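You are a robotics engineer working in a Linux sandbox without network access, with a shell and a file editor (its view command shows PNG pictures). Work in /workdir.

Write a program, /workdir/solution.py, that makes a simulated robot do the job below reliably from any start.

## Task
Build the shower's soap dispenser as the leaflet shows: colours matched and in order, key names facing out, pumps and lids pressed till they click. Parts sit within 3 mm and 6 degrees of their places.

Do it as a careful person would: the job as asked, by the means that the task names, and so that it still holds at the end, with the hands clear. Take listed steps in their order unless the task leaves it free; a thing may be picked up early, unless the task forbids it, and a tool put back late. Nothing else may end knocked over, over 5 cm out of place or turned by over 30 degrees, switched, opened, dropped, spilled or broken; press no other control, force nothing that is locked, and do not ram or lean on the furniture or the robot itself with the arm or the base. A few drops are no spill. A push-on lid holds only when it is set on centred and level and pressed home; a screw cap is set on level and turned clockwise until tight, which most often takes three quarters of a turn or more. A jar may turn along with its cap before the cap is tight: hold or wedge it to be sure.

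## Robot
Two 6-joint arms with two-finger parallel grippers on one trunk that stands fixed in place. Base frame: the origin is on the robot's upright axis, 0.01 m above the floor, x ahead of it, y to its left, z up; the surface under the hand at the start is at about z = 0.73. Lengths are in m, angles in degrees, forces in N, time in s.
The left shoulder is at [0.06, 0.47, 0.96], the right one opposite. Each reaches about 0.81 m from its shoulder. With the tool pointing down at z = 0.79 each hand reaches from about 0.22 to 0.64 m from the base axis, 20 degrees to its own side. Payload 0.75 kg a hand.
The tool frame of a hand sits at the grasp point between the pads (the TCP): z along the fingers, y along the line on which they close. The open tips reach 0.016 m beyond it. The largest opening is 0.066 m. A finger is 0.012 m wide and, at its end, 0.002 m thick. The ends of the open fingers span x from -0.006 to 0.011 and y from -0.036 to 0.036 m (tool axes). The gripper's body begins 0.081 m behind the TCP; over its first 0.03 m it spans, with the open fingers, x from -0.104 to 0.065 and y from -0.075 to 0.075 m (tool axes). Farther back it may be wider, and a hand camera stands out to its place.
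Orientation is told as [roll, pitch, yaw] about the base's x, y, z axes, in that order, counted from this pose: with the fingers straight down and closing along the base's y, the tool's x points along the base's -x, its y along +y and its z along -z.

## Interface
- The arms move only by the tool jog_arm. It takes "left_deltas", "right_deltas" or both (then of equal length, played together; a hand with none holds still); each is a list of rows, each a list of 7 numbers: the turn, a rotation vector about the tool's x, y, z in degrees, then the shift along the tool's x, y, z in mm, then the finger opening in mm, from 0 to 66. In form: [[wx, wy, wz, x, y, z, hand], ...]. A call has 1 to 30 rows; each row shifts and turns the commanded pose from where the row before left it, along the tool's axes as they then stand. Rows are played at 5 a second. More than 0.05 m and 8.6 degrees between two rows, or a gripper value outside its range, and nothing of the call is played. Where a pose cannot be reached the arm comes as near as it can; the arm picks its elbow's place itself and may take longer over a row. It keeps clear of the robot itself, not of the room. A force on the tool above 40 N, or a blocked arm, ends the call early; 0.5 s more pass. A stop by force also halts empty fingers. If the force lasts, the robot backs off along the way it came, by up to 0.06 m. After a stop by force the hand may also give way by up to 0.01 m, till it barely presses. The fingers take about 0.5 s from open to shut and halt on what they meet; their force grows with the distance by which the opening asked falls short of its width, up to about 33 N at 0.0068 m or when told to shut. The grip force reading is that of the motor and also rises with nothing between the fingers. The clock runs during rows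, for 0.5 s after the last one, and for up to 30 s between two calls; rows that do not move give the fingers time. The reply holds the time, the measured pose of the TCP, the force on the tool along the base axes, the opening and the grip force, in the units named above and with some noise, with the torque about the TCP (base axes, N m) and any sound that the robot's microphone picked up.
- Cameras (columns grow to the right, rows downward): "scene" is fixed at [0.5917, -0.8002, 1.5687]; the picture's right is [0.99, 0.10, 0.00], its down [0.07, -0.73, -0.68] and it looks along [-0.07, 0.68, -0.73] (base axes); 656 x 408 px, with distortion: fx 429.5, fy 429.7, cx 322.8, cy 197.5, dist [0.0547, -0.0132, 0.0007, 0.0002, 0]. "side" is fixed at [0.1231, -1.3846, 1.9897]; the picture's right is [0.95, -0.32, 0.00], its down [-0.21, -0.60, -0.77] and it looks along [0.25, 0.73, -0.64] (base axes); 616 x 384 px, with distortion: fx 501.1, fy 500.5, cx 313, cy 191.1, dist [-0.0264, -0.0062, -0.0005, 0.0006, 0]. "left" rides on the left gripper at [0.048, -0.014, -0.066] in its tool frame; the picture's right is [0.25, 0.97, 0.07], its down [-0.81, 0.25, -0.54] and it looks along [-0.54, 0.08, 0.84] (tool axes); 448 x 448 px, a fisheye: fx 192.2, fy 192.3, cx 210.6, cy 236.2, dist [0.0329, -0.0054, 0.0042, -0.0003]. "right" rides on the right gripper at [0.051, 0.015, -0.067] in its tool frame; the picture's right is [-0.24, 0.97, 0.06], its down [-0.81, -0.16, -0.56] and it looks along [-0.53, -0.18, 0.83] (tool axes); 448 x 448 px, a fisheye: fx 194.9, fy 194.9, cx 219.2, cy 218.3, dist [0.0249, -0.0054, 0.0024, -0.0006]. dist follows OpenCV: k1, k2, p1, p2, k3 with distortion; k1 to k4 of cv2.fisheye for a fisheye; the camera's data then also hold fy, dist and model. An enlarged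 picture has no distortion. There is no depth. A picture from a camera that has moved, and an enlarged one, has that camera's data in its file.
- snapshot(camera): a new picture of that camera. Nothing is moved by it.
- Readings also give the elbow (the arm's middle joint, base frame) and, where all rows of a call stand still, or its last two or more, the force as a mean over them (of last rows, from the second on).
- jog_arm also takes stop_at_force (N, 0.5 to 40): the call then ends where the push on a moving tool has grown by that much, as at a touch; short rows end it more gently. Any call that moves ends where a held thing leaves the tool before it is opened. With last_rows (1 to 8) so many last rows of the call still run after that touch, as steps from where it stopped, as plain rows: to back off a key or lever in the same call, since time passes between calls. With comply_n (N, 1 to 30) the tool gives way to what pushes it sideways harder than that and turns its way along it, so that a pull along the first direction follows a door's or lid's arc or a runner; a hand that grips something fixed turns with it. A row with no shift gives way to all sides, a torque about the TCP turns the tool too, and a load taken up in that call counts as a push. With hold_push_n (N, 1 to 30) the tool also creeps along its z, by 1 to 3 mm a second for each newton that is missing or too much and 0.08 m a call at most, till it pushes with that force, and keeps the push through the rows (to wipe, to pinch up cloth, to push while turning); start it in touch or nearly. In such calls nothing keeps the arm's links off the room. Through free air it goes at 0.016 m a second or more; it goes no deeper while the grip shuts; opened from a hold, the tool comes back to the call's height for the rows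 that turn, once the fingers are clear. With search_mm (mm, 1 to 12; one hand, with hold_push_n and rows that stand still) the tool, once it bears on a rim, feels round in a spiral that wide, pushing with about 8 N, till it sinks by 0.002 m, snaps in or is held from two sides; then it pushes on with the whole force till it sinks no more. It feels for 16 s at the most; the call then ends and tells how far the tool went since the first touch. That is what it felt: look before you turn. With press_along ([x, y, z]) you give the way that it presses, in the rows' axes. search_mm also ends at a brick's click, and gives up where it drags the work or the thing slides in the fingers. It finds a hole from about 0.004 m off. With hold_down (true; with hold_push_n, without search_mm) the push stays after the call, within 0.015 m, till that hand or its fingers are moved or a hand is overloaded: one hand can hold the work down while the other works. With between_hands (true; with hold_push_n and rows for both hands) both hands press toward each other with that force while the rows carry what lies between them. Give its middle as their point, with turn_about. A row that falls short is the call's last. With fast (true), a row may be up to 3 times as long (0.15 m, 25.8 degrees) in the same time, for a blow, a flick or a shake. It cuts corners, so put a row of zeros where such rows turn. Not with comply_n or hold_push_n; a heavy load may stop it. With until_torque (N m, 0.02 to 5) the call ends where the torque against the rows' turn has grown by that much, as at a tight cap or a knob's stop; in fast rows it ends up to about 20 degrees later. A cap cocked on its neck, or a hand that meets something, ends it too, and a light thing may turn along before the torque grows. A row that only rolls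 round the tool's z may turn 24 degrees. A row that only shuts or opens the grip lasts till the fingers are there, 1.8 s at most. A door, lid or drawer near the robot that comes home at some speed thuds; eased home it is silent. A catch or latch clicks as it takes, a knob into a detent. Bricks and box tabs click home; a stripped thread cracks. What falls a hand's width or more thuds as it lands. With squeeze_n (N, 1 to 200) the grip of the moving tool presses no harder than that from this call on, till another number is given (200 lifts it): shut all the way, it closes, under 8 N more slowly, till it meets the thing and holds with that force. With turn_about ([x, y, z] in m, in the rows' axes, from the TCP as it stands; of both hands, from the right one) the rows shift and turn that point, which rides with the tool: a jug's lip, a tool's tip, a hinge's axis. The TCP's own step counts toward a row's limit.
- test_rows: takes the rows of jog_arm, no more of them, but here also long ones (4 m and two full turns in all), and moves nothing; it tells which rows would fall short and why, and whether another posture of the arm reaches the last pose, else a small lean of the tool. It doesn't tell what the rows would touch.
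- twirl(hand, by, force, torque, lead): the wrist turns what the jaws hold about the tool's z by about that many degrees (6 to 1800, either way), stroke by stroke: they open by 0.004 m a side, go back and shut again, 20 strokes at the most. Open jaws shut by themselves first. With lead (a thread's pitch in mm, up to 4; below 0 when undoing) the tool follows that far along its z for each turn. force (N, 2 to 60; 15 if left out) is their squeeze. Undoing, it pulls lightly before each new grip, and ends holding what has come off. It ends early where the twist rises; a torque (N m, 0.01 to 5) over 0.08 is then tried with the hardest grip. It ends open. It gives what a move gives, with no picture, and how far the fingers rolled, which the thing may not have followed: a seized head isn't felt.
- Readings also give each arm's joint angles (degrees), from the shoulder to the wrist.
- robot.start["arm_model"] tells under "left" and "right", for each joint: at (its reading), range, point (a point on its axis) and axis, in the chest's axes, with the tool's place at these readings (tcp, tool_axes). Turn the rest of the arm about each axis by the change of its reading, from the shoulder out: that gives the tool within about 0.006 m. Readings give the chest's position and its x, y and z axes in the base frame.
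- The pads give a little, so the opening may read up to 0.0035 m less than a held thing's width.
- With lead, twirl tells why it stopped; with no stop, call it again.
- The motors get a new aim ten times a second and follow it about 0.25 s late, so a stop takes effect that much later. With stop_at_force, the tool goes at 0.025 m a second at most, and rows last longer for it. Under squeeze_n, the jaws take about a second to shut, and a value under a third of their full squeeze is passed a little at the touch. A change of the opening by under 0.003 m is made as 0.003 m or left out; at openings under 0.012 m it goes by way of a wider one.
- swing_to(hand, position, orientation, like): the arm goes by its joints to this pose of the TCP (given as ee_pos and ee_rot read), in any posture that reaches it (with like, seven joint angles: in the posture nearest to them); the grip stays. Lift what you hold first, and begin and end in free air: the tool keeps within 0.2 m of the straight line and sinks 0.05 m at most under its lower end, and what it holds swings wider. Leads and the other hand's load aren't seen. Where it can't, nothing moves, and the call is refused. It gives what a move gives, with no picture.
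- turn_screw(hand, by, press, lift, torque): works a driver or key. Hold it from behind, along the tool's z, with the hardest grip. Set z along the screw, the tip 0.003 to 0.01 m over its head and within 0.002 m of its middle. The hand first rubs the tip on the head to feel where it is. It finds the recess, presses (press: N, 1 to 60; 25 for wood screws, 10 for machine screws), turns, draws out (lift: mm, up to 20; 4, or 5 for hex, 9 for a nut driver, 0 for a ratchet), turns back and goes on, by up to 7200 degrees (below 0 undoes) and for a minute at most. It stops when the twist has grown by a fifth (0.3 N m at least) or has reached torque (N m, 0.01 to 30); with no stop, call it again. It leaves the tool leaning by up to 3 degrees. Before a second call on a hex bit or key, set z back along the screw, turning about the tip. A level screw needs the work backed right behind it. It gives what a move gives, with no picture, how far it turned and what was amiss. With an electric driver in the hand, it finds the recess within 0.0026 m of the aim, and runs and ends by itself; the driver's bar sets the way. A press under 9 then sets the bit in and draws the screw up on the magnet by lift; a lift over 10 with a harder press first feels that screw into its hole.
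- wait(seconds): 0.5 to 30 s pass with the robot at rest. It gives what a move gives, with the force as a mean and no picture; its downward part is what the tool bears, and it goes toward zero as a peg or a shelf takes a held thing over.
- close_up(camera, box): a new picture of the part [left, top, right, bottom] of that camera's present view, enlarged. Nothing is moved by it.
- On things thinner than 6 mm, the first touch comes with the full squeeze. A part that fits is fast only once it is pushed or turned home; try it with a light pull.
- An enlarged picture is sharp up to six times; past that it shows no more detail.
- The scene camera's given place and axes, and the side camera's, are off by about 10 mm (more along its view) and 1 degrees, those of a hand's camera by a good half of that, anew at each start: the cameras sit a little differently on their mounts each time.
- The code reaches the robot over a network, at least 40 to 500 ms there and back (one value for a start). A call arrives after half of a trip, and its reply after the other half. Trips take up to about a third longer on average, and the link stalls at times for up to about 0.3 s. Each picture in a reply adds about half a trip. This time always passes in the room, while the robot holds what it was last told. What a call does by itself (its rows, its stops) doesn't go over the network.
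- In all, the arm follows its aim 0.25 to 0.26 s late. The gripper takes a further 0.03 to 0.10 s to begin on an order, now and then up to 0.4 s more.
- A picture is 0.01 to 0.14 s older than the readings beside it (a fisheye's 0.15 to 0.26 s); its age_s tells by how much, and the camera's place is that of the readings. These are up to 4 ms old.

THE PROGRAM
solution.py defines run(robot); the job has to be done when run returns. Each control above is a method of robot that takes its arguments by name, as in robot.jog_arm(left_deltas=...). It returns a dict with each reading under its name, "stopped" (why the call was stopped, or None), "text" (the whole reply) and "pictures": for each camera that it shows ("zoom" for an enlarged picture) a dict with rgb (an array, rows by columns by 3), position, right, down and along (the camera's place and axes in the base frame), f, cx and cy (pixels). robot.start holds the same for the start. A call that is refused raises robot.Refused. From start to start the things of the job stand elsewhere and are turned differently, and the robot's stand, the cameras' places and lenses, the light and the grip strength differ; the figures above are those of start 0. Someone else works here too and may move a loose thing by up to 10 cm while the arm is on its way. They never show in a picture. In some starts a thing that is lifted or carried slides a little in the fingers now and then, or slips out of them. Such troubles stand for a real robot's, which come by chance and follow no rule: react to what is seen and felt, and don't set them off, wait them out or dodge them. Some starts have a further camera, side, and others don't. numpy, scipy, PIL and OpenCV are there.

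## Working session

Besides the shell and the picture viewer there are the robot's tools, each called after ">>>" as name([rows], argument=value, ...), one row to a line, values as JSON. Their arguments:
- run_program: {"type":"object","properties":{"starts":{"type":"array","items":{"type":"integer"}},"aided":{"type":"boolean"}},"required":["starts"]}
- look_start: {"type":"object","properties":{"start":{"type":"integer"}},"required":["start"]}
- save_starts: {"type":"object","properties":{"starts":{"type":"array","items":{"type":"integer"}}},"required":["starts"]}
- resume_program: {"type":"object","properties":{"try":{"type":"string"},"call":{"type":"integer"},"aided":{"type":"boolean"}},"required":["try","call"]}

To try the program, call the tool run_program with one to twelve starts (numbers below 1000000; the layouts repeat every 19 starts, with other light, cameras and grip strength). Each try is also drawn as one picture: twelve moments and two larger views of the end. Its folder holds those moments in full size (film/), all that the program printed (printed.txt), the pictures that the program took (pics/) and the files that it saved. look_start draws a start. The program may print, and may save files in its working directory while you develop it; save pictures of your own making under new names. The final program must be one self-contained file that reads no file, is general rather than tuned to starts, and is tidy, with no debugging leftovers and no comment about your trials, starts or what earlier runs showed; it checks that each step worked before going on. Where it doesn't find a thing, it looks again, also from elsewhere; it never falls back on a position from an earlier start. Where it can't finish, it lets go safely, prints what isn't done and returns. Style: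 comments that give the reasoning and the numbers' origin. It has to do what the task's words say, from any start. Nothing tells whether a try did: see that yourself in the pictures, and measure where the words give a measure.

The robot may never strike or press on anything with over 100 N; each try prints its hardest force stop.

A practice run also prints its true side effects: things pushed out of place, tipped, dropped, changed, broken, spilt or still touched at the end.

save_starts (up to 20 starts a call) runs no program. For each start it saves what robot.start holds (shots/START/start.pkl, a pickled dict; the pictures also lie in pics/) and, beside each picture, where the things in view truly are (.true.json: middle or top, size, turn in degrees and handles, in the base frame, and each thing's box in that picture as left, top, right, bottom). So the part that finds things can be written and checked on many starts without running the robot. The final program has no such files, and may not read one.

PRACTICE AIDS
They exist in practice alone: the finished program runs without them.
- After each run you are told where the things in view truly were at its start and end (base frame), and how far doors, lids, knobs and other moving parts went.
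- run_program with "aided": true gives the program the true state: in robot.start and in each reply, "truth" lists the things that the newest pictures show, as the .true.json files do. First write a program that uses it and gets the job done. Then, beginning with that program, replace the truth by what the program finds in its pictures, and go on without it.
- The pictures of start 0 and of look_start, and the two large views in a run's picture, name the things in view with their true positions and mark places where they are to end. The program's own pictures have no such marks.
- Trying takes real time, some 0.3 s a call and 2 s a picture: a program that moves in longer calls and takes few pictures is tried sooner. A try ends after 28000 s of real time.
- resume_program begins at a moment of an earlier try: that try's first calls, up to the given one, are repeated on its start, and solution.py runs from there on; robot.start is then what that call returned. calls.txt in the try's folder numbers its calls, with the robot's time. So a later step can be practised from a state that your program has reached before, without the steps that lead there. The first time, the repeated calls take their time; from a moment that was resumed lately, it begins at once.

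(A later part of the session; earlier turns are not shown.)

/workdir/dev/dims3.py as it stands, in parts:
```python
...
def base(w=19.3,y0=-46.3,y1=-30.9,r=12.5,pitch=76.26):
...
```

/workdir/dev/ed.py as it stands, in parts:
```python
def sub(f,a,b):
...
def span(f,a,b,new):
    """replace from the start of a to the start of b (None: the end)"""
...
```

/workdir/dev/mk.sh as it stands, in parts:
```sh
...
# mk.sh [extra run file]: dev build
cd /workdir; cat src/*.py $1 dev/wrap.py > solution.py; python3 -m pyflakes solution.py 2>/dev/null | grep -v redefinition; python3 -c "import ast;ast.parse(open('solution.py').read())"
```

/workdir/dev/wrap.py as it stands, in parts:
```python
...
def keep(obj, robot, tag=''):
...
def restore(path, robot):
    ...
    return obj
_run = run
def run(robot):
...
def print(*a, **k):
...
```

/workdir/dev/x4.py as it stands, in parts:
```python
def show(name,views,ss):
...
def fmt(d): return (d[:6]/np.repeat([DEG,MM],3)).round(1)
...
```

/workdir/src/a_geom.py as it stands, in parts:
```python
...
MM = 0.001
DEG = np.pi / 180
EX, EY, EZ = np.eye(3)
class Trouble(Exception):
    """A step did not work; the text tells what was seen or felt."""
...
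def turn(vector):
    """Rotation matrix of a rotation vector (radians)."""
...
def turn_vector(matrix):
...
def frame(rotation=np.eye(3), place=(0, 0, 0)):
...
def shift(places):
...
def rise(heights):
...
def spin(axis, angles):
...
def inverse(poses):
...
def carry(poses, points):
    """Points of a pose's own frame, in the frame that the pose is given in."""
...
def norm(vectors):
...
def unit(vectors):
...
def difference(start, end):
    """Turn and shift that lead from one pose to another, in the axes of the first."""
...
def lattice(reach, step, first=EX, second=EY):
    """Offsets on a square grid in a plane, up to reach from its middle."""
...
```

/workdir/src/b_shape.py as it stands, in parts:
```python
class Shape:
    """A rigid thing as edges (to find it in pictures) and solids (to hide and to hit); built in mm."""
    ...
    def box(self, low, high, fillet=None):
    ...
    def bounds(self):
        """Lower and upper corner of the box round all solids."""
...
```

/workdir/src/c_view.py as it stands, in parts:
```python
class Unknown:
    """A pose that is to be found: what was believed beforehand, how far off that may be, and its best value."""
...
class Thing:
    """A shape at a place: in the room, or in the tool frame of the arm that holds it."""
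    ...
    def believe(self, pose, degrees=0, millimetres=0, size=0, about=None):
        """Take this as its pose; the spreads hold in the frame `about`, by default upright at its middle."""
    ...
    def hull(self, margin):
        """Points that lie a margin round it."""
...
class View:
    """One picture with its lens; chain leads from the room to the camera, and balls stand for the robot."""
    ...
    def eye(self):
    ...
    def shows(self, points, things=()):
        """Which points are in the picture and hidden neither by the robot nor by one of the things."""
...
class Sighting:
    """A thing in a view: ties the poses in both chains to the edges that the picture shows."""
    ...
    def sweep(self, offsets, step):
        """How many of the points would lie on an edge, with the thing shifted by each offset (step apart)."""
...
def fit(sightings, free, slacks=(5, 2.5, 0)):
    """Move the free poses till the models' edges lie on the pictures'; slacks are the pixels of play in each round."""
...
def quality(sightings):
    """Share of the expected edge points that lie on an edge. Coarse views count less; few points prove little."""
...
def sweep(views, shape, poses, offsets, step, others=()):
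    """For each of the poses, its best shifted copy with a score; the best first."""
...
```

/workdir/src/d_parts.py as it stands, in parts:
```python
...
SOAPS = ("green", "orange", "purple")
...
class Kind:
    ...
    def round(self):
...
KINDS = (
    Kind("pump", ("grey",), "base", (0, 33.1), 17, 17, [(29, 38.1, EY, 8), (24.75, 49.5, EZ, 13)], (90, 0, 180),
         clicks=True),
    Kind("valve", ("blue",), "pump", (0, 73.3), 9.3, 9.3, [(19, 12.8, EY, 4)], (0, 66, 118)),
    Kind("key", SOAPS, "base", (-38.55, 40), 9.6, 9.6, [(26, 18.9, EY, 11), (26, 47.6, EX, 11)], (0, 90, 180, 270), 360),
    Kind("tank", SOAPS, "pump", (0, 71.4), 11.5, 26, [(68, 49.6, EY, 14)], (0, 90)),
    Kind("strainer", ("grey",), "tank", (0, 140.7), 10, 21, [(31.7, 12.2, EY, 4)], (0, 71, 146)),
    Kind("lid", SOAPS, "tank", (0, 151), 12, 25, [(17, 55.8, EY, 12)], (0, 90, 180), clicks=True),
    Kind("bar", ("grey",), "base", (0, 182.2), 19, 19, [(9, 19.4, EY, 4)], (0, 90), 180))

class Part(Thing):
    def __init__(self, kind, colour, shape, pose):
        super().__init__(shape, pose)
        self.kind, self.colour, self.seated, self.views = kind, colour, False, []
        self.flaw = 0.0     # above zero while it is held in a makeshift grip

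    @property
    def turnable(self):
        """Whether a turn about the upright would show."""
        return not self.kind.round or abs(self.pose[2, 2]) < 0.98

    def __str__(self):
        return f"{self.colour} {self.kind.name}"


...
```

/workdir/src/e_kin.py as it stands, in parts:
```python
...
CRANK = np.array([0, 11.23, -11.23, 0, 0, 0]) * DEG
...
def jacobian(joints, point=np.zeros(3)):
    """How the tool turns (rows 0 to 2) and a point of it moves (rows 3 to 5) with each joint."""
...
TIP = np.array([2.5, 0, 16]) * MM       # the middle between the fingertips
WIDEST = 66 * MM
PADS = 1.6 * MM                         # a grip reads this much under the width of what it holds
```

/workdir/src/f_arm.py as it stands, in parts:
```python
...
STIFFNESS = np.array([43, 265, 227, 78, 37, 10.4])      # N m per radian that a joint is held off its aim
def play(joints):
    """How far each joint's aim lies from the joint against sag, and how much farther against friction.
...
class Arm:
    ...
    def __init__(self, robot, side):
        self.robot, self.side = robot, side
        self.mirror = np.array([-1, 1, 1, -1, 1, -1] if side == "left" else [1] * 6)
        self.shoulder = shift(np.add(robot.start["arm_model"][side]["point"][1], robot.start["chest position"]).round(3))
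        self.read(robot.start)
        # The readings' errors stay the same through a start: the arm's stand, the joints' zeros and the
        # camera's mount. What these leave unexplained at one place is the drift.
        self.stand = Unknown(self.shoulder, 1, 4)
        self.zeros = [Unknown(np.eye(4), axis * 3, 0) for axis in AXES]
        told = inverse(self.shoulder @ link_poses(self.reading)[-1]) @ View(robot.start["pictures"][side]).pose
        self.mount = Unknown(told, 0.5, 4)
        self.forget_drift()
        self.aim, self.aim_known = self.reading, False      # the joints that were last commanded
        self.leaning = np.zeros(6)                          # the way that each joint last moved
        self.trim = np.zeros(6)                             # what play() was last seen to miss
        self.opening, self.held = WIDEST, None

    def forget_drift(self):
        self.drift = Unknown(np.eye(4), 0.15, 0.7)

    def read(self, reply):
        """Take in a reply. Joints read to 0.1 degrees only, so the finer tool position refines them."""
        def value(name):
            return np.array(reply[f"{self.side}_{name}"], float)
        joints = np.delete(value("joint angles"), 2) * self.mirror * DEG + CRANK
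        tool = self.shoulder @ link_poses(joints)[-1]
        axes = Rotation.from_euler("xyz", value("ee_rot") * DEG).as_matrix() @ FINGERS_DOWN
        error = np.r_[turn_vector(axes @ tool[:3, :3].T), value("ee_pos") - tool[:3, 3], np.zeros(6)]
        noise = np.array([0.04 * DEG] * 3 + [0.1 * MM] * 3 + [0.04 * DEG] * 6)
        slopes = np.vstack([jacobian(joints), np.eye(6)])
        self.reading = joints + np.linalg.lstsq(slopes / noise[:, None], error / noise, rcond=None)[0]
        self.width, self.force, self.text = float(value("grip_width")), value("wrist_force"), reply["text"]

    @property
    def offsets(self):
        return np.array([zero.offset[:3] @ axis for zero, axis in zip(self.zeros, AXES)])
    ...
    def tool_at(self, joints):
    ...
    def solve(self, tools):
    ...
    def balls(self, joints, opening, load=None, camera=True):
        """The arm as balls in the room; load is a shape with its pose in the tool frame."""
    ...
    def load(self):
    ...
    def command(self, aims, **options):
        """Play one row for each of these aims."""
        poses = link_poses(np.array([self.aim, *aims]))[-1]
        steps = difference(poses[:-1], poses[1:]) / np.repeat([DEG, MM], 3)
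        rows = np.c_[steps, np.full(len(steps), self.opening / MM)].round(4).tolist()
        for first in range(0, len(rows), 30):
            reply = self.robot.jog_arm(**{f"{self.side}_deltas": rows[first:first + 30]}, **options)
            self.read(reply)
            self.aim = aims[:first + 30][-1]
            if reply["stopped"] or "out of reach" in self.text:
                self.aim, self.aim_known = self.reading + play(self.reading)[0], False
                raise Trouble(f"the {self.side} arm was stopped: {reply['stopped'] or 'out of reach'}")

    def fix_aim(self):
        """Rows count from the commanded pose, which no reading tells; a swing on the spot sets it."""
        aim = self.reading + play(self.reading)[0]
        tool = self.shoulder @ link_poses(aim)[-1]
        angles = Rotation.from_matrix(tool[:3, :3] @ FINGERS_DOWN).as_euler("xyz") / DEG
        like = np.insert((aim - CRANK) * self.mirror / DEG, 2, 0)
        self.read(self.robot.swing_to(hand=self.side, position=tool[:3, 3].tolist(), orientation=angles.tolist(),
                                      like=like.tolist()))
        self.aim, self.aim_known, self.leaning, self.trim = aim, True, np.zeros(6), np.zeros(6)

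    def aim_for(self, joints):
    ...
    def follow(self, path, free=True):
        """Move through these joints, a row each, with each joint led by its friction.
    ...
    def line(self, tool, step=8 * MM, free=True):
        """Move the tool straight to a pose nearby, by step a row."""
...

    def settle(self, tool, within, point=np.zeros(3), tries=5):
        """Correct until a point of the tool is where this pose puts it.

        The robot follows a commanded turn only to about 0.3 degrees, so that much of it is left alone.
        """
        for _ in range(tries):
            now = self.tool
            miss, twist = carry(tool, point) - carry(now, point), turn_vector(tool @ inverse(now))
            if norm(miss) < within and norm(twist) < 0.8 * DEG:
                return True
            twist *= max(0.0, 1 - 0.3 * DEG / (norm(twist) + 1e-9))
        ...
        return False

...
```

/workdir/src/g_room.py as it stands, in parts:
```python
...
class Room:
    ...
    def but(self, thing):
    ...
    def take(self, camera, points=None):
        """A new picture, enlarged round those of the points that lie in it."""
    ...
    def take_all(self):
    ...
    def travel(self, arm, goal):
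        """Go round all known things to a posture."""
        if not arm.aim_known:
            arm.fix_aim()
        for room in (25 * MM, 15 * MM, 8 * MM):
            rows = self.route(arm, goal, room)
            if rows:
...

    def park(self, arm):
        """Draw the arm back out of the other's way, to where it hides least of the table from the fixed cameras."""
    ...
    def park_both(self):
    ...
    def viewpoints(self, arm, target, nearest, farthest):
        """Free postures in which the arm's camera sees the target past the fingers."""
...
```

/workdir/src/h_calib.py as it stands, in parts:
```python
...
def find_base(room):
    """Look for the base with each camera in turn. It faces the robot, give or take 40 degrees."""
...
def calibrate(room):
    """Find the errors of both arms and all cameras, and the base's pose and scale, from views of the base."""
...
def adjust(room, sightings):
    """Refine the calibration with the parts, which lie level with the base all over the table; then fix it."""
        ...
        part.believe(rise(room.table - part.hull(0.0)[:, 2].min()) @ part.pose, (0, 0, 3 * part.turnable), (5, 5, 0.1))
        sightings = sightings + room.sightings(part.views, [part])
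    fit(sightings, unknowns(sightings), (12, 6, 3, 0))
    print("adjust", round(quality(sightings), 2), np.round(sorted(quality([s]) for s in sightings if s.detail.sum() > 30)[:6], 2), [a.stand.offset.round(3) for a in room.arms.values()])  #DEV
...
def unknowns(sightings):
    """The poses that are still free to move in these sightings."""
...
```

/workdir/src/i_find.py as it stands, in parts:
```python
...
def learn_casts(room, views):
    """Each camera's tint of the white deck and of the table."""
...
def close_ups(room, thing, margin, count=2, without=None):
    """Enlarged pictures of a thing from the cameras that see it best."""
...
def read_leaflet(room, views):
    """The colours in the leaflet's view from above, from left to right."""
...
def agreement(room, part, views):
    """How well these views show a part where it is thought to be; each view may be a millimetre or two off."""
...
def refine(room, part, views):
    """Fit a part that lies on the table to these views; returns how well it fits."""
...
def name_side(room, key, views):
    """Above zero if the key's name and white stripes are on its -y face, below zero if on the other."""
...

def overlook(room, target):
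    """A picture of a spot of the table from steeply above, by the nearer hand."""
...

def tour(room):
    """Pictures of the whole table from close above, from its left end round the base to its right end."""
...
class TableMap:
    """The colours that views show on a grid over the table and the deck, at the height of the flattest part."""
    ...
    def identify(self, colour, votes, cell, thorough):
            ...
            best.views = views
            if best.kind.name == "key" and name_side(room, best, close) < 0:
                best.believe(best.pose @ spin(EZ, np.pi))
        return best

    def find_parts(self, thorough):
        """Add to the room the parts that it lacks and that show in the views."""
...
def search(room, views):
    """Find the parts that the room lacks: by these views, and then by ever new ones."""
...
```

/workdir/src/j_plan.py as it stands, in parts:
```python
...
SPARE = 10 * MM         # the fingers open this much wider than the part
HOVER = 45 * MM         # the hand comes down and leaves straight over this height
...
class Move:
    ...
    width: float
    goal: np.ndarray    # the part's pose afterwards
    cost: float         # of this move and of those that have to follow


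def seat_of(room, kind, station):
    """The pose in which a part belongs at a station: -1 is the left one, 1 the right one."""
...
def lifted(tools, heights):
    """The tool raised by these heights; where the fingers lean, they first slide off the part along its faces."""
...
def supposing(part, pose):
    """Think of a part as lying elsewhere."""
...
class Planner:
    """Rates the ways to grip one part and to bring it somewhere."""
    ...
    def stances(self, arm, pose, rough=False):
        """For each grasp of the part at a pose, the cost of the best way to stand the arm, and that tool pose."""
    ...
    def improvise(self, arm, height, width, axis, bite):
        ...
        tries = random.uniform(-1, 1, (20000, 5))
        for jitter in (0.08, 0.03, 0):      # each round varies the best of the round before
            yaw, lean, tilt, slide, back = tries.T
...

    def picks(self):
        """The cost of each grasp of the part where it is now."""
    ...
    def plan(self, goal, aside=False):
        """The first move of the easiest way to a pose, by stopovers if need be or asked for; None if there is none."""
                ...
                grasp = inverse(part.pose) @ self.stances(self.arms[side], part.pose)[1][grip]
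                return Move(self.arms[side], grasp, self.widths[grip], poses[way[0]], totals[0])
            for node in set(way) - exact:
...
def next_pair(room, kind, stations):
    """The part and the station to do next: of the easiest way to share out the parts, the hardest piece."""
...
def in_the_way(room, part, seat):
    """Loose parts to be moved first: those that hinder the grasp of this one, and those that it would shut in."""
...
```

```bash
cd /workdir && cat > src/k_hand.py <<'EOF'


# ---------------------------------------------------------------- picking up and setting down

def relocate(room, part, views):
    """Fit a loose part anew near where it was; returns how well it fits."""
    turns = spin(EZ, np.arange(-2 * part.turnable, 2 * part.turnable + 1) * 6 * DEG)
    poses = shift(part.middle) @ turns @ shift(-part.middle) @ part.pose
    part.believe(sweep(views, part.shape, poses, lattice(12 * MM, MM), MM, room.but(part))[0][1],
                 (0.5, 0.5, 5 * part.turnable), 4)
    sightings = room.sightings(views, [part])
    fit(sightings, [part.place], (12, 6, 3, 0))
    show("loose", views, sightings)  #DEV
    return quality(sightings)


def lose(room, part, words):
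    """Give up the belief about a part, so that it is searched for."""
    if part.holder:
        part.holder.held = None
    room.parts.remove(part)
    raise Trouble(f"the {part} {words}")


def check_neighbours(room, arm, part):
    """See that the loose parts round this one have not been moved, since the hand has to pass between them."""
    near = [other for other in room.loose if other is not part and norm(other.middle - part.middle) < 0.2]
    view = near and room.take(arm.side)
    for other in near:
        if Sighting(view, other, room.things).detail.sum() > 20 and agreement(room, other, [view]) < 0.35:
            views = close_ups(room, other, 0.015)
            if views and refine(room, other, views) < 0.45:
                lose(room, other, "is not where it was")


def pick(room, part, move):
    arm = move.arm
    room.park(room.other(arm))
    arm.opening = min(move.width + SPARE, WIDEST)
    room.travel(arm, arm.solve(lifted(part.pose @ move.grasp, HOVER)))
    check_neighbours(room, arm, part)
    before = part.pose  #DEV
    match = relocate(room, part, [room.take(arm.side, part.hull(0.012))])
    print(part, "found", fmt(difference(before, part.pose)), round(match, 2))  #DEV
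    if match < 0.55:
        lose(room, part, "is not where it was")
    tool = part.pose @ move.grasp
    for height, within in ((HOVER, 2 * MM), (15 * MM, 1.5 * MM), (0, MM)):
        arm.reach(lifted(tool, height), within, TIP)
    miss = difference(arm.tool, tool)[3:]
    arm.grip(0)
    print("grip", (miss / MM).round(1), fmt(difference(arm.tool, tool)), round((arm.width - move.width) / MM, 1))  #DEV
    if abs(arm.width + PADS - move.width) > (0.6 * move.width if move.flaw else 3 * MM):
        let_go(arm, move.width)
        raise Trouble(f"the fingers shut to {arm.width / MM:.0f} mm, which does not fit the {part}")
    # Shutting, the fingers centre the part between them.
    arm.held, part.holder, part.flaw, part.seated = part, arm, move.flaw, False
    part.believe(shift(miss * [1, 0, 1]) @ inverse(move.grasp), *IN_HAND, about=shift(TIP))
    arm.line(rise(HOVER) @ tool)
    if move.flaw:
        find_in_hand(room, part, [room.take(arm.side, part.hull(0.015))] + close_ups(room, part, 0.02, 1, arm.side))


IN_HAND = (2.5, 5, 2.5), 2      # degrees and mm by which a part may sit otherwise between the fingers than planned


def find_in_hand(room, part, views):
    """Search for how a part sits between the fingers, where it may have slid, swung or been twisted straight."""
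    tool = part.holder.tool
    turns = [turn(vector * DEG) for vector in room.random.normal(0, 12 if part.flaw else (2, 12, 2), (100, 3))]
    poses = tool @ np.array([frame(matrix, TIP / 2) for matrix in turns]) @ shift(-TIP / 2) @ inverse(tool) @ part.pose
    found = sweep(views, part.shape, poses, lattice(0.012, 1.5 * MM, tool[:3, 0], tool[:3, 2]), 1.5 * MM, room.but(part))
    fitted = []
    for pose in [part.pose] + [pose for _, pose in found[:6]]:
        part.believe(inverse(tool) @ pose, 6, 3, about=shift(TIP))
        sightings = room.sightings(views, [part])
        fit(sightings, [part.place], (12, 6, 3, 0))
        fitted.append((quality(sightings), part.pose))
    match, pose = max(fitted, key=lambda entry: entry[0])
    part.believe(inverse(tool) @ pose, *IN_HAND, about=shift(TIP))
    print("in hand", np.round([entry[0] for entry in fitted], 2), fmt(difference(fitted[0][1], pose)))  #DEV
    show("hand", views, room.sightings(views, [part]))  #DEV
    return match


def let_go(arm, width):
    """Open the fingers from round a width and lift the hand clear."""
    if arm.held:
        part, pose = arm.held, arm.held.pose
        part.holder = arm.held = None
        part.believe(pose, (2, 2, 2 * part.turnable), 1.5)
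    arm.grip(width + SPARE)
    tool = arm.tool
    arm.follow(arm.solve(lifted(tool, np.linspace(0, HOVER, 7)[1:])))


def carry_over(room, part, goal):
    """Bring the held part to above a pose; returns that pose, turned as the part will be set down."""
    arm = part.holder
    tool = Planner(room, part).stances(arm, goal)[1][-1]
    room.park(room.other(arm))
    room.travel(arm, arm.solve(rise(HOVER) @ tool))
    return tool @ arm.load[1]


def set_down(room, part, goal):
    arm, goal = part.holder, carry_over(room, part, goal)
    find_in_hand(room, part, [room.take(arm.side, part.hull(0.012))])
    arm.reach(rise(5 * MM) @ goal @ inverse(arm.load[1]), 2 * MM)
    lower(arm, goal, -6 * MM, 4)
    let_go(arm, arm.width + PADS)
    views = [room.take(arm.side, part.hull(0.012))]
    if relocate(room, part, views) < 0.55:
        lose(room, part, "did not stay where it was set down")


# ---------------------------------------------------------------- seating a part

def height(part, seat):
    return part.pose[2, 3] - seat[2, 3]


def lower(arm, seat, end, newtons):
    """Lower the held part to a height over a pose, in steps so short that it pushes with about that force at most.

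    Returns the height at which it came to rest.
    """
    give = (jacobian(arm.joints)[5] ** 2 / STIFFNESS).sum()     # m per N
    step = max(newtons * give, 2.5 * MM)                        # shorter steps get lost in the joints' friction
    while True:
        before = height(arm.held, seat)
        arm.line(rise(max(before - step, end)) @ seat @ inverse(arm.load[1]), 2 * MM, free=False)
        now = height(arm.held, seat)
        print("  lower", fmt(difference(seat, arm.held.pose)), arm.force)  #DEV
        if now < end + MM or before - now < 0.3 * step:
            return now


def press(arm, point):
    """Press a point of the tool straight down, ever harder, until it clicks; returns whether it did."""
    start = arm.aim
    # Push fits take up to about 25 N. The joints are springs, so an aim beyond the contact sets the force.
    for newtons in range(8, 33, 4):
        if "snap" not in arm.heard:
            aim = start - newtons * jacobian(arm.joints, point)[5] / STIFFNESS
            arm.command([*np.linspace(arm.aim, aim, 3)[1:], aim, aim])
            print("  press", newtons, arm.force, (carry(arm.tool, point) / MM).round(1), arm.heard)  #DEV
    arm.command(list(np.linspace(arm.aim, arm.aim_for(arm.joints), 5)[1:]))
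    return "snap" in arm.heard


def watch(room, part, seat):
    """Bring the free hand's camera to where it sees the part enter its seat, from another side than the other's."""
    arm = part.holder
    with supposing(part, rise(part.kind.entry * MM) @ seat):
        points = part.hull(0.0)[::30]
    joints = arm.solve(rise(part.kind.entry * MM) @ seat @ inverse(arm.load[1]))
    own = unit((arm.tool_at(joints) @ arm.mount.pose)[:3, 3] - seat[:3, 3])
    room.look_from_best(room.other(arm), points, (0.2, 0.38), lambda rays: norm(np.cross(rays, own)) * norm(rays[:, :2]),
                        arm.balls(joints, arm.width))


def look(room, arm, part, seat):
    """Fit a part near its seat, and both arms' drift, to new pictures that show it with the dispenser."""
    for each in room.arms.values():
        each.forget_drift(each.drift.pose)
    points = np.vstack([part.hull(0.012), Thing(part.shape, seat).hull(0.025)])
    views = [room.take(each.side, points) for each in (arm, room.other(arm))]
    sightings = room.sightings(views, [part])
    around = room.sightings(views, [room.base] + [other for other in room.parts if other.seated and other is not part])
    fit(sightings + around, unknowns(sightings + around), (10, 5, 2.5, 0))
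    print("look", fmt(difference(aligned(part, seat), part.pose)), "moved", fmt(part.place.offset), "drift", fmt(arm.drift.offset)[3:], [round(float(quality([s])), 2) for s in sightings], round(quality(around), 2))  #DEV
    show("look", views, sightings + around)  #DEV
    return views, quality(sightings)


def aligned(part, seat):
    """The seat, turned about its upright to the nearest pose that is as good for this part."""
    now, step = inverse(seat) @ part.pose, part.kind.repeats * DEG
    yaw = np.arctan2(now[1, 0] - now[0, 1], now[0, 0] + now[1, 1])
    return seat @ spin(EZ, yaw if part.kind.round else round(yaw / step) * step)


def mouth(room, part, seat):
    """The seat, shifted to the mouth of the tank that takes the part, since a tank has some play."""
    for tank in room.parts:
        if tank.seated and tank.kind.name == part.kind.on == "tank" and norm((tank.pose - seat)[:2, 3]) < 0.01:
            top = carry(tank.pose, tank.shape.bounds[1] * EZ)
            seat = shift((top - seat[:3, 3]) * [1, 1, 0]) @ seat
    return aligned(part, seat)


def insert(room, part, seat):
    """Steer the held part into its seat by sight; where it lands on the rim, lift it and try again."""
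    arm, kind = part.holder, part.kind

    def steer(over, within):
        views, match = look(room, arm, part, seat)
        if match < 0.62 and find_in_hand(room, part, views) < 0.5:
            part.flaw = 1.0
            raise Trouble(f"the {part} does not show clearly between the fingers")
        arm.reach(rise(over * MM) @ mouth(room, part, seat) @ inverse(arm.load[1]), within * MM, arm.load[1][:3, 3])

    steer(kind.clear + 4, 1.5)
    for attempt in range(15):
        if attempt % 3 == 0:
            steer(kind.clear + 4 if attempt == 0 else kind.entry + 3, 1.5)
        goal = mouth(room, part, seat)
        arm.reach(rise((kind.entry + 1.5) * MM) @ goal @ inverse(arm.load[1]), 0.5 * MM, arm.load[1][:3, 3])
        print("  over", fmt(difference(goal, part.pose)))  #DEV
        if lower(arm, goal, (kind.entry - 6) * MM, 4 + attempt / 3) < (kind.entry - 4) * MM:
            if lower(arm, goal, -2 * MM, 9) < 3 * MM:
                return
        arm.line(rise((kind.entry + 3) * MM) @ goal @ inverse(arm.load[1]), 3 * MM, free=False)
    part.flaw = 1.0
    raise Trouble(f"the {part} does not go into its seat")


def seat_part(room, part, seat):
    arm = part.holder
    watch(room, part, carry_over(room, part, seat))
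    arm.heard = ""
    insert(room, part, seat)
    clicked = part.kind.clicks and press(arm, arm.load[1][:3, 3])
    let_go(arm, arm.width + PADS)
    match = look(room, arm, part, seat)[1]
    error = difference(aligned(part, seat), part.pose)
    print("! seated" if 0 else "seated", part, clicked, fmt(error))  #DEV
    if match < 0.55:
        lose(room, part, "does not show in its seat")
    if norm(error[:3]) > 4.5 * DEG or norm(error[3:]) > 2.6 * MM:
        raise Trouble(f"the {part} sits {norm(error[3:]) / MM:.1f} mm and {norm(error[:3]) / DEG:.0f} degrees off")
    part.believe(part.pose, *(((0.5, 0.5, 0), (0.5, 0.5, 0)) if part.kind.name == "tank" else ()))
    part.seated = True
EOF
cat > src/l_job.py <<'EOF'


# ---------------------------------------------------------------- the job

def survey(room):
    """Find the base, calibrate on it, read the leaflet and find all parts."""
    room.park_both()
    room.base = find_base(room)
    sightings, views = calibrate(room)
    views += tour(room) + room.take_all()
    learn_casts(room, views)
    read_leaflet(room, views)
    TableMap(room, views).find_parts(thorough=False)
    search(room, views)
    adjust(room, sightings)
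    # What is left to keep clear of: the walls that the table's left end and back stand against.
    room.fence = Thing(Shape().box((-800, -900, 0), (-680, 600, 900)).box((-900, 480, 0), (900, 600, 900)), room.base.pose)


def bring(room, part, seat, aside=False):
    """Move a part to its seat, or one move nearer; aside, to a free spot from which it is easily fetched."""
    move = Planner(room, part).plan(seat, aside)
    if move and not part.holder:
        pick(room, part, move)
        if move.flaw:
            move = Planner(room, part).plan(seat, aside)
    if not move:
        raise Trouble(f"no way was found to move the {part}")
    (seat_part if move.goal is seat else set_down)(room, part, move.goal)


def open_stations(room, kind):
    return [station for station in ([0] if kind.name == "bar" else [-1, 0, 1])
            if not any(part.seated and part.kind is kind and norm((part.pose - seat_of(room, kind, station))[:3, 3]) < 0.01
                       for part in room.parts)]


def build(room):
    for kind in KINDS:
        while open_stations(room, kind):
            keep(room, room.robot)  #DEV
            part, station = next_pair(room, kind, open_stations(room, kind))
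            seat = seat_of(room, kind, station)
            for other in in_the_way(room, part, seat):
                place = room.order.index(other.colour) - 1 if other.colour in SOAPS else 0
                bring(room, other, seat_of(room, other.kind, place), aside=True)
            while not part.seated:
                bring(room, part, seat)
EOF
cat > /tmp/e.py <<'EOF'
exec(open('/workdir/dev/ed.py').read())
sub('src/j_plan.py','for jitter in (0.08, 0.03, 0): ','for jitter in (0.08, 0.04, 0.02, 0):')
sub('src/j_plan.py','''    goal: np.ndarray    # the part's pose afterwards
    cost: float         # of this move and of those that have to follow
''','''    flaw: float         # above zero for a makeshift grasp
    goal: np.ndarray    # the part's pose afterwards
''')
sub('src/j_plan.py','self.widths[grip], poses[way[0]], totals[0])','self.widths[grip], self.flaws[grip], poses[way[0]])')
sub('src/f_arm.py','''    def forget_drift(self):
        self.drift = Unknown(np.eye(4), 0.15, 0.7)''','''    def forget_drift(self, likely=np.eye(4)):
        self.drift = Unknown(likely, 0.15, 0.7)''')
sub('src/f_arm.py','''        self.robot, self.side = robot, side
''','''        self.robot, self.side, self.heard = robot, side, ""
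''')
sub('src/f_arm.py','''value("wrist_force"), reply["text"]
''','''value("wrist_force"), reply["text"]
        self.heard += "".join(line for line in self.text.splitlines() if line.startswith("heard"))
        [print("TEXT", line) for line in self.text.splitlines() if line and not line.startswith(("left", "right", "chest", "clock"))]  #DEV
''')
span('src/f_arm.py','    def settle(',None,'''    def reach(self, tool, within, point=np.zeros(3)):
        """Move straight to a pose and correct till a point of the tool is that near it, or twice that in height.

        The robot follows a commanded turn only to about 0.3 degrees, so that much of it is left alone.
        """
        if norm(difference(self.tool, tool) / np.repeat([3 * DEG, 6 * MM], 3)) > 1:
            self.line(tool)
        for _ in range(6):
            now = self.tool
            miss, twist = carry(tool, point) - carry(now, point), turn_vector(tool @ inverse(now))
            if norm(miss * [1, 1, 0.5]) < within and norm(twist) < 0.8 * DEG:
                return
            twist *= max(0.0, 1 - 0.3 * DEG / (norm(twist) + 1e-9))
            self.follow([self.solve(frame(turn(twist), carry(tool, point)) @ shift(-carry(now, point)) @ now)])

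    def grip(self, opening):
        """Move the fingers, with the joints' aims slack so that the jolt does not set them sliding."""
        self.leaning, self.trim = np.zeros(6), np.zeros(6)
        self.opening = float(np.clip(opening, 0, WIDEST))
        self.command([self.aim_for(self.joints)] * 5)
''')
sub('src/f_arm.py','''        """Play one row for each of these aims."""
''','''        """Play one row for each of these aims."""
        if not self.aim_known:
            self.fix_aim()
''')
sub('src/f_arm.py','self.aim, self.aim_known, self.leaning, self.trim = aim, True, np.zeros(6), np.zeros(6)','self.aim, self.aim_known = aim, True')
sub('src/g_room.py','''        if not arm.aim_known:
            arm.fix_aim()
''','')
open('/workdir/src/g_room.py','a').write('''
    def look_from_best(self, arm, points, distances, merit, balls=np.zeros((0, 4))):
        """Bring a hand's camera to where it sees most of the points; merit rates the directions to it from them."""
        postures = self.viewpoints(arm, points.mean(0), *distances)
        if len(postures):
            cameras = arm.tool_at(postures) @ arm.mount.pose
            things, picture = [thing for thing in self.things if not thing.holder], self.robot.start["pictures"][arm.side]
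            shares = np.array([View(picture, arm.side, [pose], balls).shows(points, things).mean() for pose in cameras])
            rays = cameras[:, :3, 3] - points.mean(0)
            merits = shares * merit(unit(rays)) / np.sqrt(norm(rays)) - 0.1 * norm(postures[:, [3, 5]])
            self.travel(arm, postures[merits.argmax()])
''')
span('src/i_find.py','def overlook','def tour','''def overlook(room, target, merit=lambda rays: rays[:, 2]):
    """A picture of a spot of the table by the nearer hand; from steeply above, unless other directions are asked for."""
    arm = min(room.arms.values(), key=lambda arm: norm(arm.shoulder[:3, 3] - target))
    room.park(room.other(arm))
    room.look_from_best(arm, target + lattice(0.02, 0.01) + 5 * MM * EZ, (0.3, 0.42), merit)
    return room.take(arm.side)


''')
sub('src/i_find.py','''            if best.kind.name == "key" and name_side(room, best, close) < 0:
                best.believe(best.pose @ spin(EZ, np.pi))
''','''            if best.kind.name == "key":
                if abs(name_side(room, best, close)) < 0.25:
                    overlook(room, best.middle, lambda rays: abs(rays @ best.pose[:3, 1]))
                    close = close_ups(room, best, 0.01)
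                if name_side(room, best, close) < 0:
                    best.believe(best.pose @ spin(EZ, np.pi))
''')
sub('src/h_calib.py','''        sightings = sightings + room.sightings(part.views, [part])
''','''        sightings, part.views = sightings + room.sightings(part.views, [part]), []
''')
sub('src/d_parts.py','''class Part(Thing):
''','''class Part(Thing):
    flaw = 0.0      # above zero while it is held in a grip that only serves for carrying

''')
sub('src/d_parts.py','''
        self.flaw = 0.0     # above zero while it is held in a makeshift grip''','')
sub('src/d_parts.py','(0, 151), 12, 25','(0, 151), 13.5, 26')
x=open('/workdir/dev/x4.py').read()
sub('dev/wrap.py','_run = run',x[:x.index('def pick')].replace(".png'%",".jpg'%").replace('d%03d','d%04d')+'_run = run')
sub('dev/v5.py','*.png','*.[jp][pn]g')
EOF
python3 /tmp/e.py; cat > dev/x5.py <<'EOF'
def run(robot):
    import glob
    def cost(f):
        class X: pass
        r=restore(f,X()); return max(abs(np.delete(robot.start[a.side+'_joint angles'],2)*a.mirror*DEG+CRANK-a.reading).max() for a in r.arms.values())
    room=restore(open('/workdir/dev/state.txt').read().strip(),robot)
    build(room); keep(room,robot); room.park_both()
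EOF
ls runs/020_start5/state*; echo /workdir/runs/020_start5/state_128.z > dev/state.txt; dev/mk.sh dev/x5.py
```

```text
runs/020_start5/state_128.z
runs/020_start5/state_89v.z
```

```bash
cd /workdir && ls && wc -l src/*.py && cat dev/x5.py dev/state.txt dev/mk.sh dev/wrap.py
```

```text
dev
old
pics
runs
shots
solution.py
src
start0
   86 src/a_geom.py
  153 src/b_shape.py
  271 src/c_view.py
  114 src/d_parts.py
   59 src/e_kin.py
  181 src/f_arm.py
  190 src/g_room.py
   99 src/h_calib.py
  236 src/i_find.py
  221 src/j_plan.py
  234 src/k_hand.py
   48 src/l_job.py
 1892 total
def run(robot):
    import glob
    def cost(f):
        class X: pass
        r=restore(f,X()); return max(abs(np.delete(robot.start[a.side+'_joint angles'],2)*a.mirror*DEG+CRANK-a.reading).max() for a in r.arms.values())
    room=restore(open('/workdir/dev/state.txt').read().strip(),robot)
    build(room); keep(room,robot); room.park_both()
/workdir/runs/020_start5/state_128.z
#!/bin/bash
# mk.sh [extra run file]: dev build
cd /workdir; cat src/*.py $1 dev/wrap.py > solution.py; python3 -m pyflakes solution.py 2>/dev/null | grep -v redefinition; python3 -c "import ast;ast.parse(open('solution.py').read())"


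# ---- dev wrapper
import pickle as _pk, time as _tm, traceback as _tb, io as _io, zlib as _zl
np.set_printoptions(suppress=True, linewidth=200, legacy='1.25')
class _Rec:
    def __init__(s, robot):
        s._r = robot; s.start = robot.start; s.Refused = robot.Refused; s._f = open('log.pkl', 'wb'); s._put('start', {}, robot.start); s.n = 0; s.wall = 0; s.truth = robot.start.get('truth'); s.clock = 0
    def _put(s, name, kw, r):
        if isinstance(r, dict):
            r = dict(r); r['pictures'] = {c: dict(p, rgb=cv2.imencode('.png', np.ascontiguousarray(p['rgb']), [cv2.IMWRITE_PNG_COMPRESSION, 1])[1]) for c, p in r.get('pictures', {}).items()}
        _pk.dump((name, kw, r), s._f); s._f.flush()
    def __getattr__(s, name):
        def call(**kw):
            t = _tm.time(); s.n += 1
            try: r = getattr(s._r, name)(**kw)
            except s.Refused as e:
                s._put(name, kw, str(e)); print('REFUSED', name, e); raise
            s.wall += _tm.time() - t; s._put(name, kw, r); s.truth = r.get('truth') or s.truth; s.clock = r.get('clock', s.clock)
            return r
        return call
def keep(obj, robot, tag=''):
    class P(_pk.Pickler):
        def persistent_id(s, o):
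            if o is robot: return 'robot'
            if isinstance(o, Kind): return 'kind ' + o.name
            if isinstance(o, type) and globals().get(o.__name__) is o and o.__module__ == Kind.__module__: return 'class ' + o.__name__
    f = _io.BytesIO(); P(f).dump((obj, robot.start, robot.n)); open('state_%d%s.z' % (robot.n, tag), 'wb').write(_zl.compress(f.getvalue(), 1))
def restore(path, robot):
    class U(_pk.Unpickler):
        def persistent_load(s, k):
            if k == 'robot': return robot
            a, b = k.split()
            return next(x for x in KINDS if x.name == b) if a == 'kind' else globals()[b]
    obj, robot.start, robot.n = U(_io.BytesIO(_zl.decompress(open(path, 'rb').read()))).load()
    return obj
def show(name,views,ss):
    ims=[]
    for v in views:
        im=v.rgb.copy()
        for s in ss:
            if s.view is v:
                s.search(4); e,w=s.misfit(0)
                for p,k in zip(s.pixels,w): cv2.circle(im,tuple(int(x) for x in np.round(p*16)),16,(0,255,0) if k>.2 else (255,0,0),-1,cv2.LINE_AA,4)
        ims.append(cv2.resize(im,(int(im.shape[1]*448/im.shape[0]),448)))
    cv2.imwrite('d%04d_%s.jpg'%(_rec.n,name),np.hstack(ims)[...,::-1])
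def fmt(d): return (d[:6]/np.repeat([DEG,MM],3)).round(1)
_run = run
def run(robot):
    global _rec
    _rec = r = _Rec(robot); t = _tm.time()
    try: _run(r)
    finally:
        import resource
        print('calls', r.n, 'wall %.0f in calls %.0f cpu %.0f clock %.0f MB %d' % (_tm.time() - t, r.wall, _tm.process_time(), r.clock, resource.getrusage(0).ru_maxrss / 1000))
import builtins as _b
_out = open('out.txt', 'w')
def print(*a, **k):
    _b.print(_rec.n, *a, **k, file=_out, flush=True)
    if a and str(a[0]).startswith(('calls', 'Not done', 'Done', '!')): _b.print(*a, **k)
```

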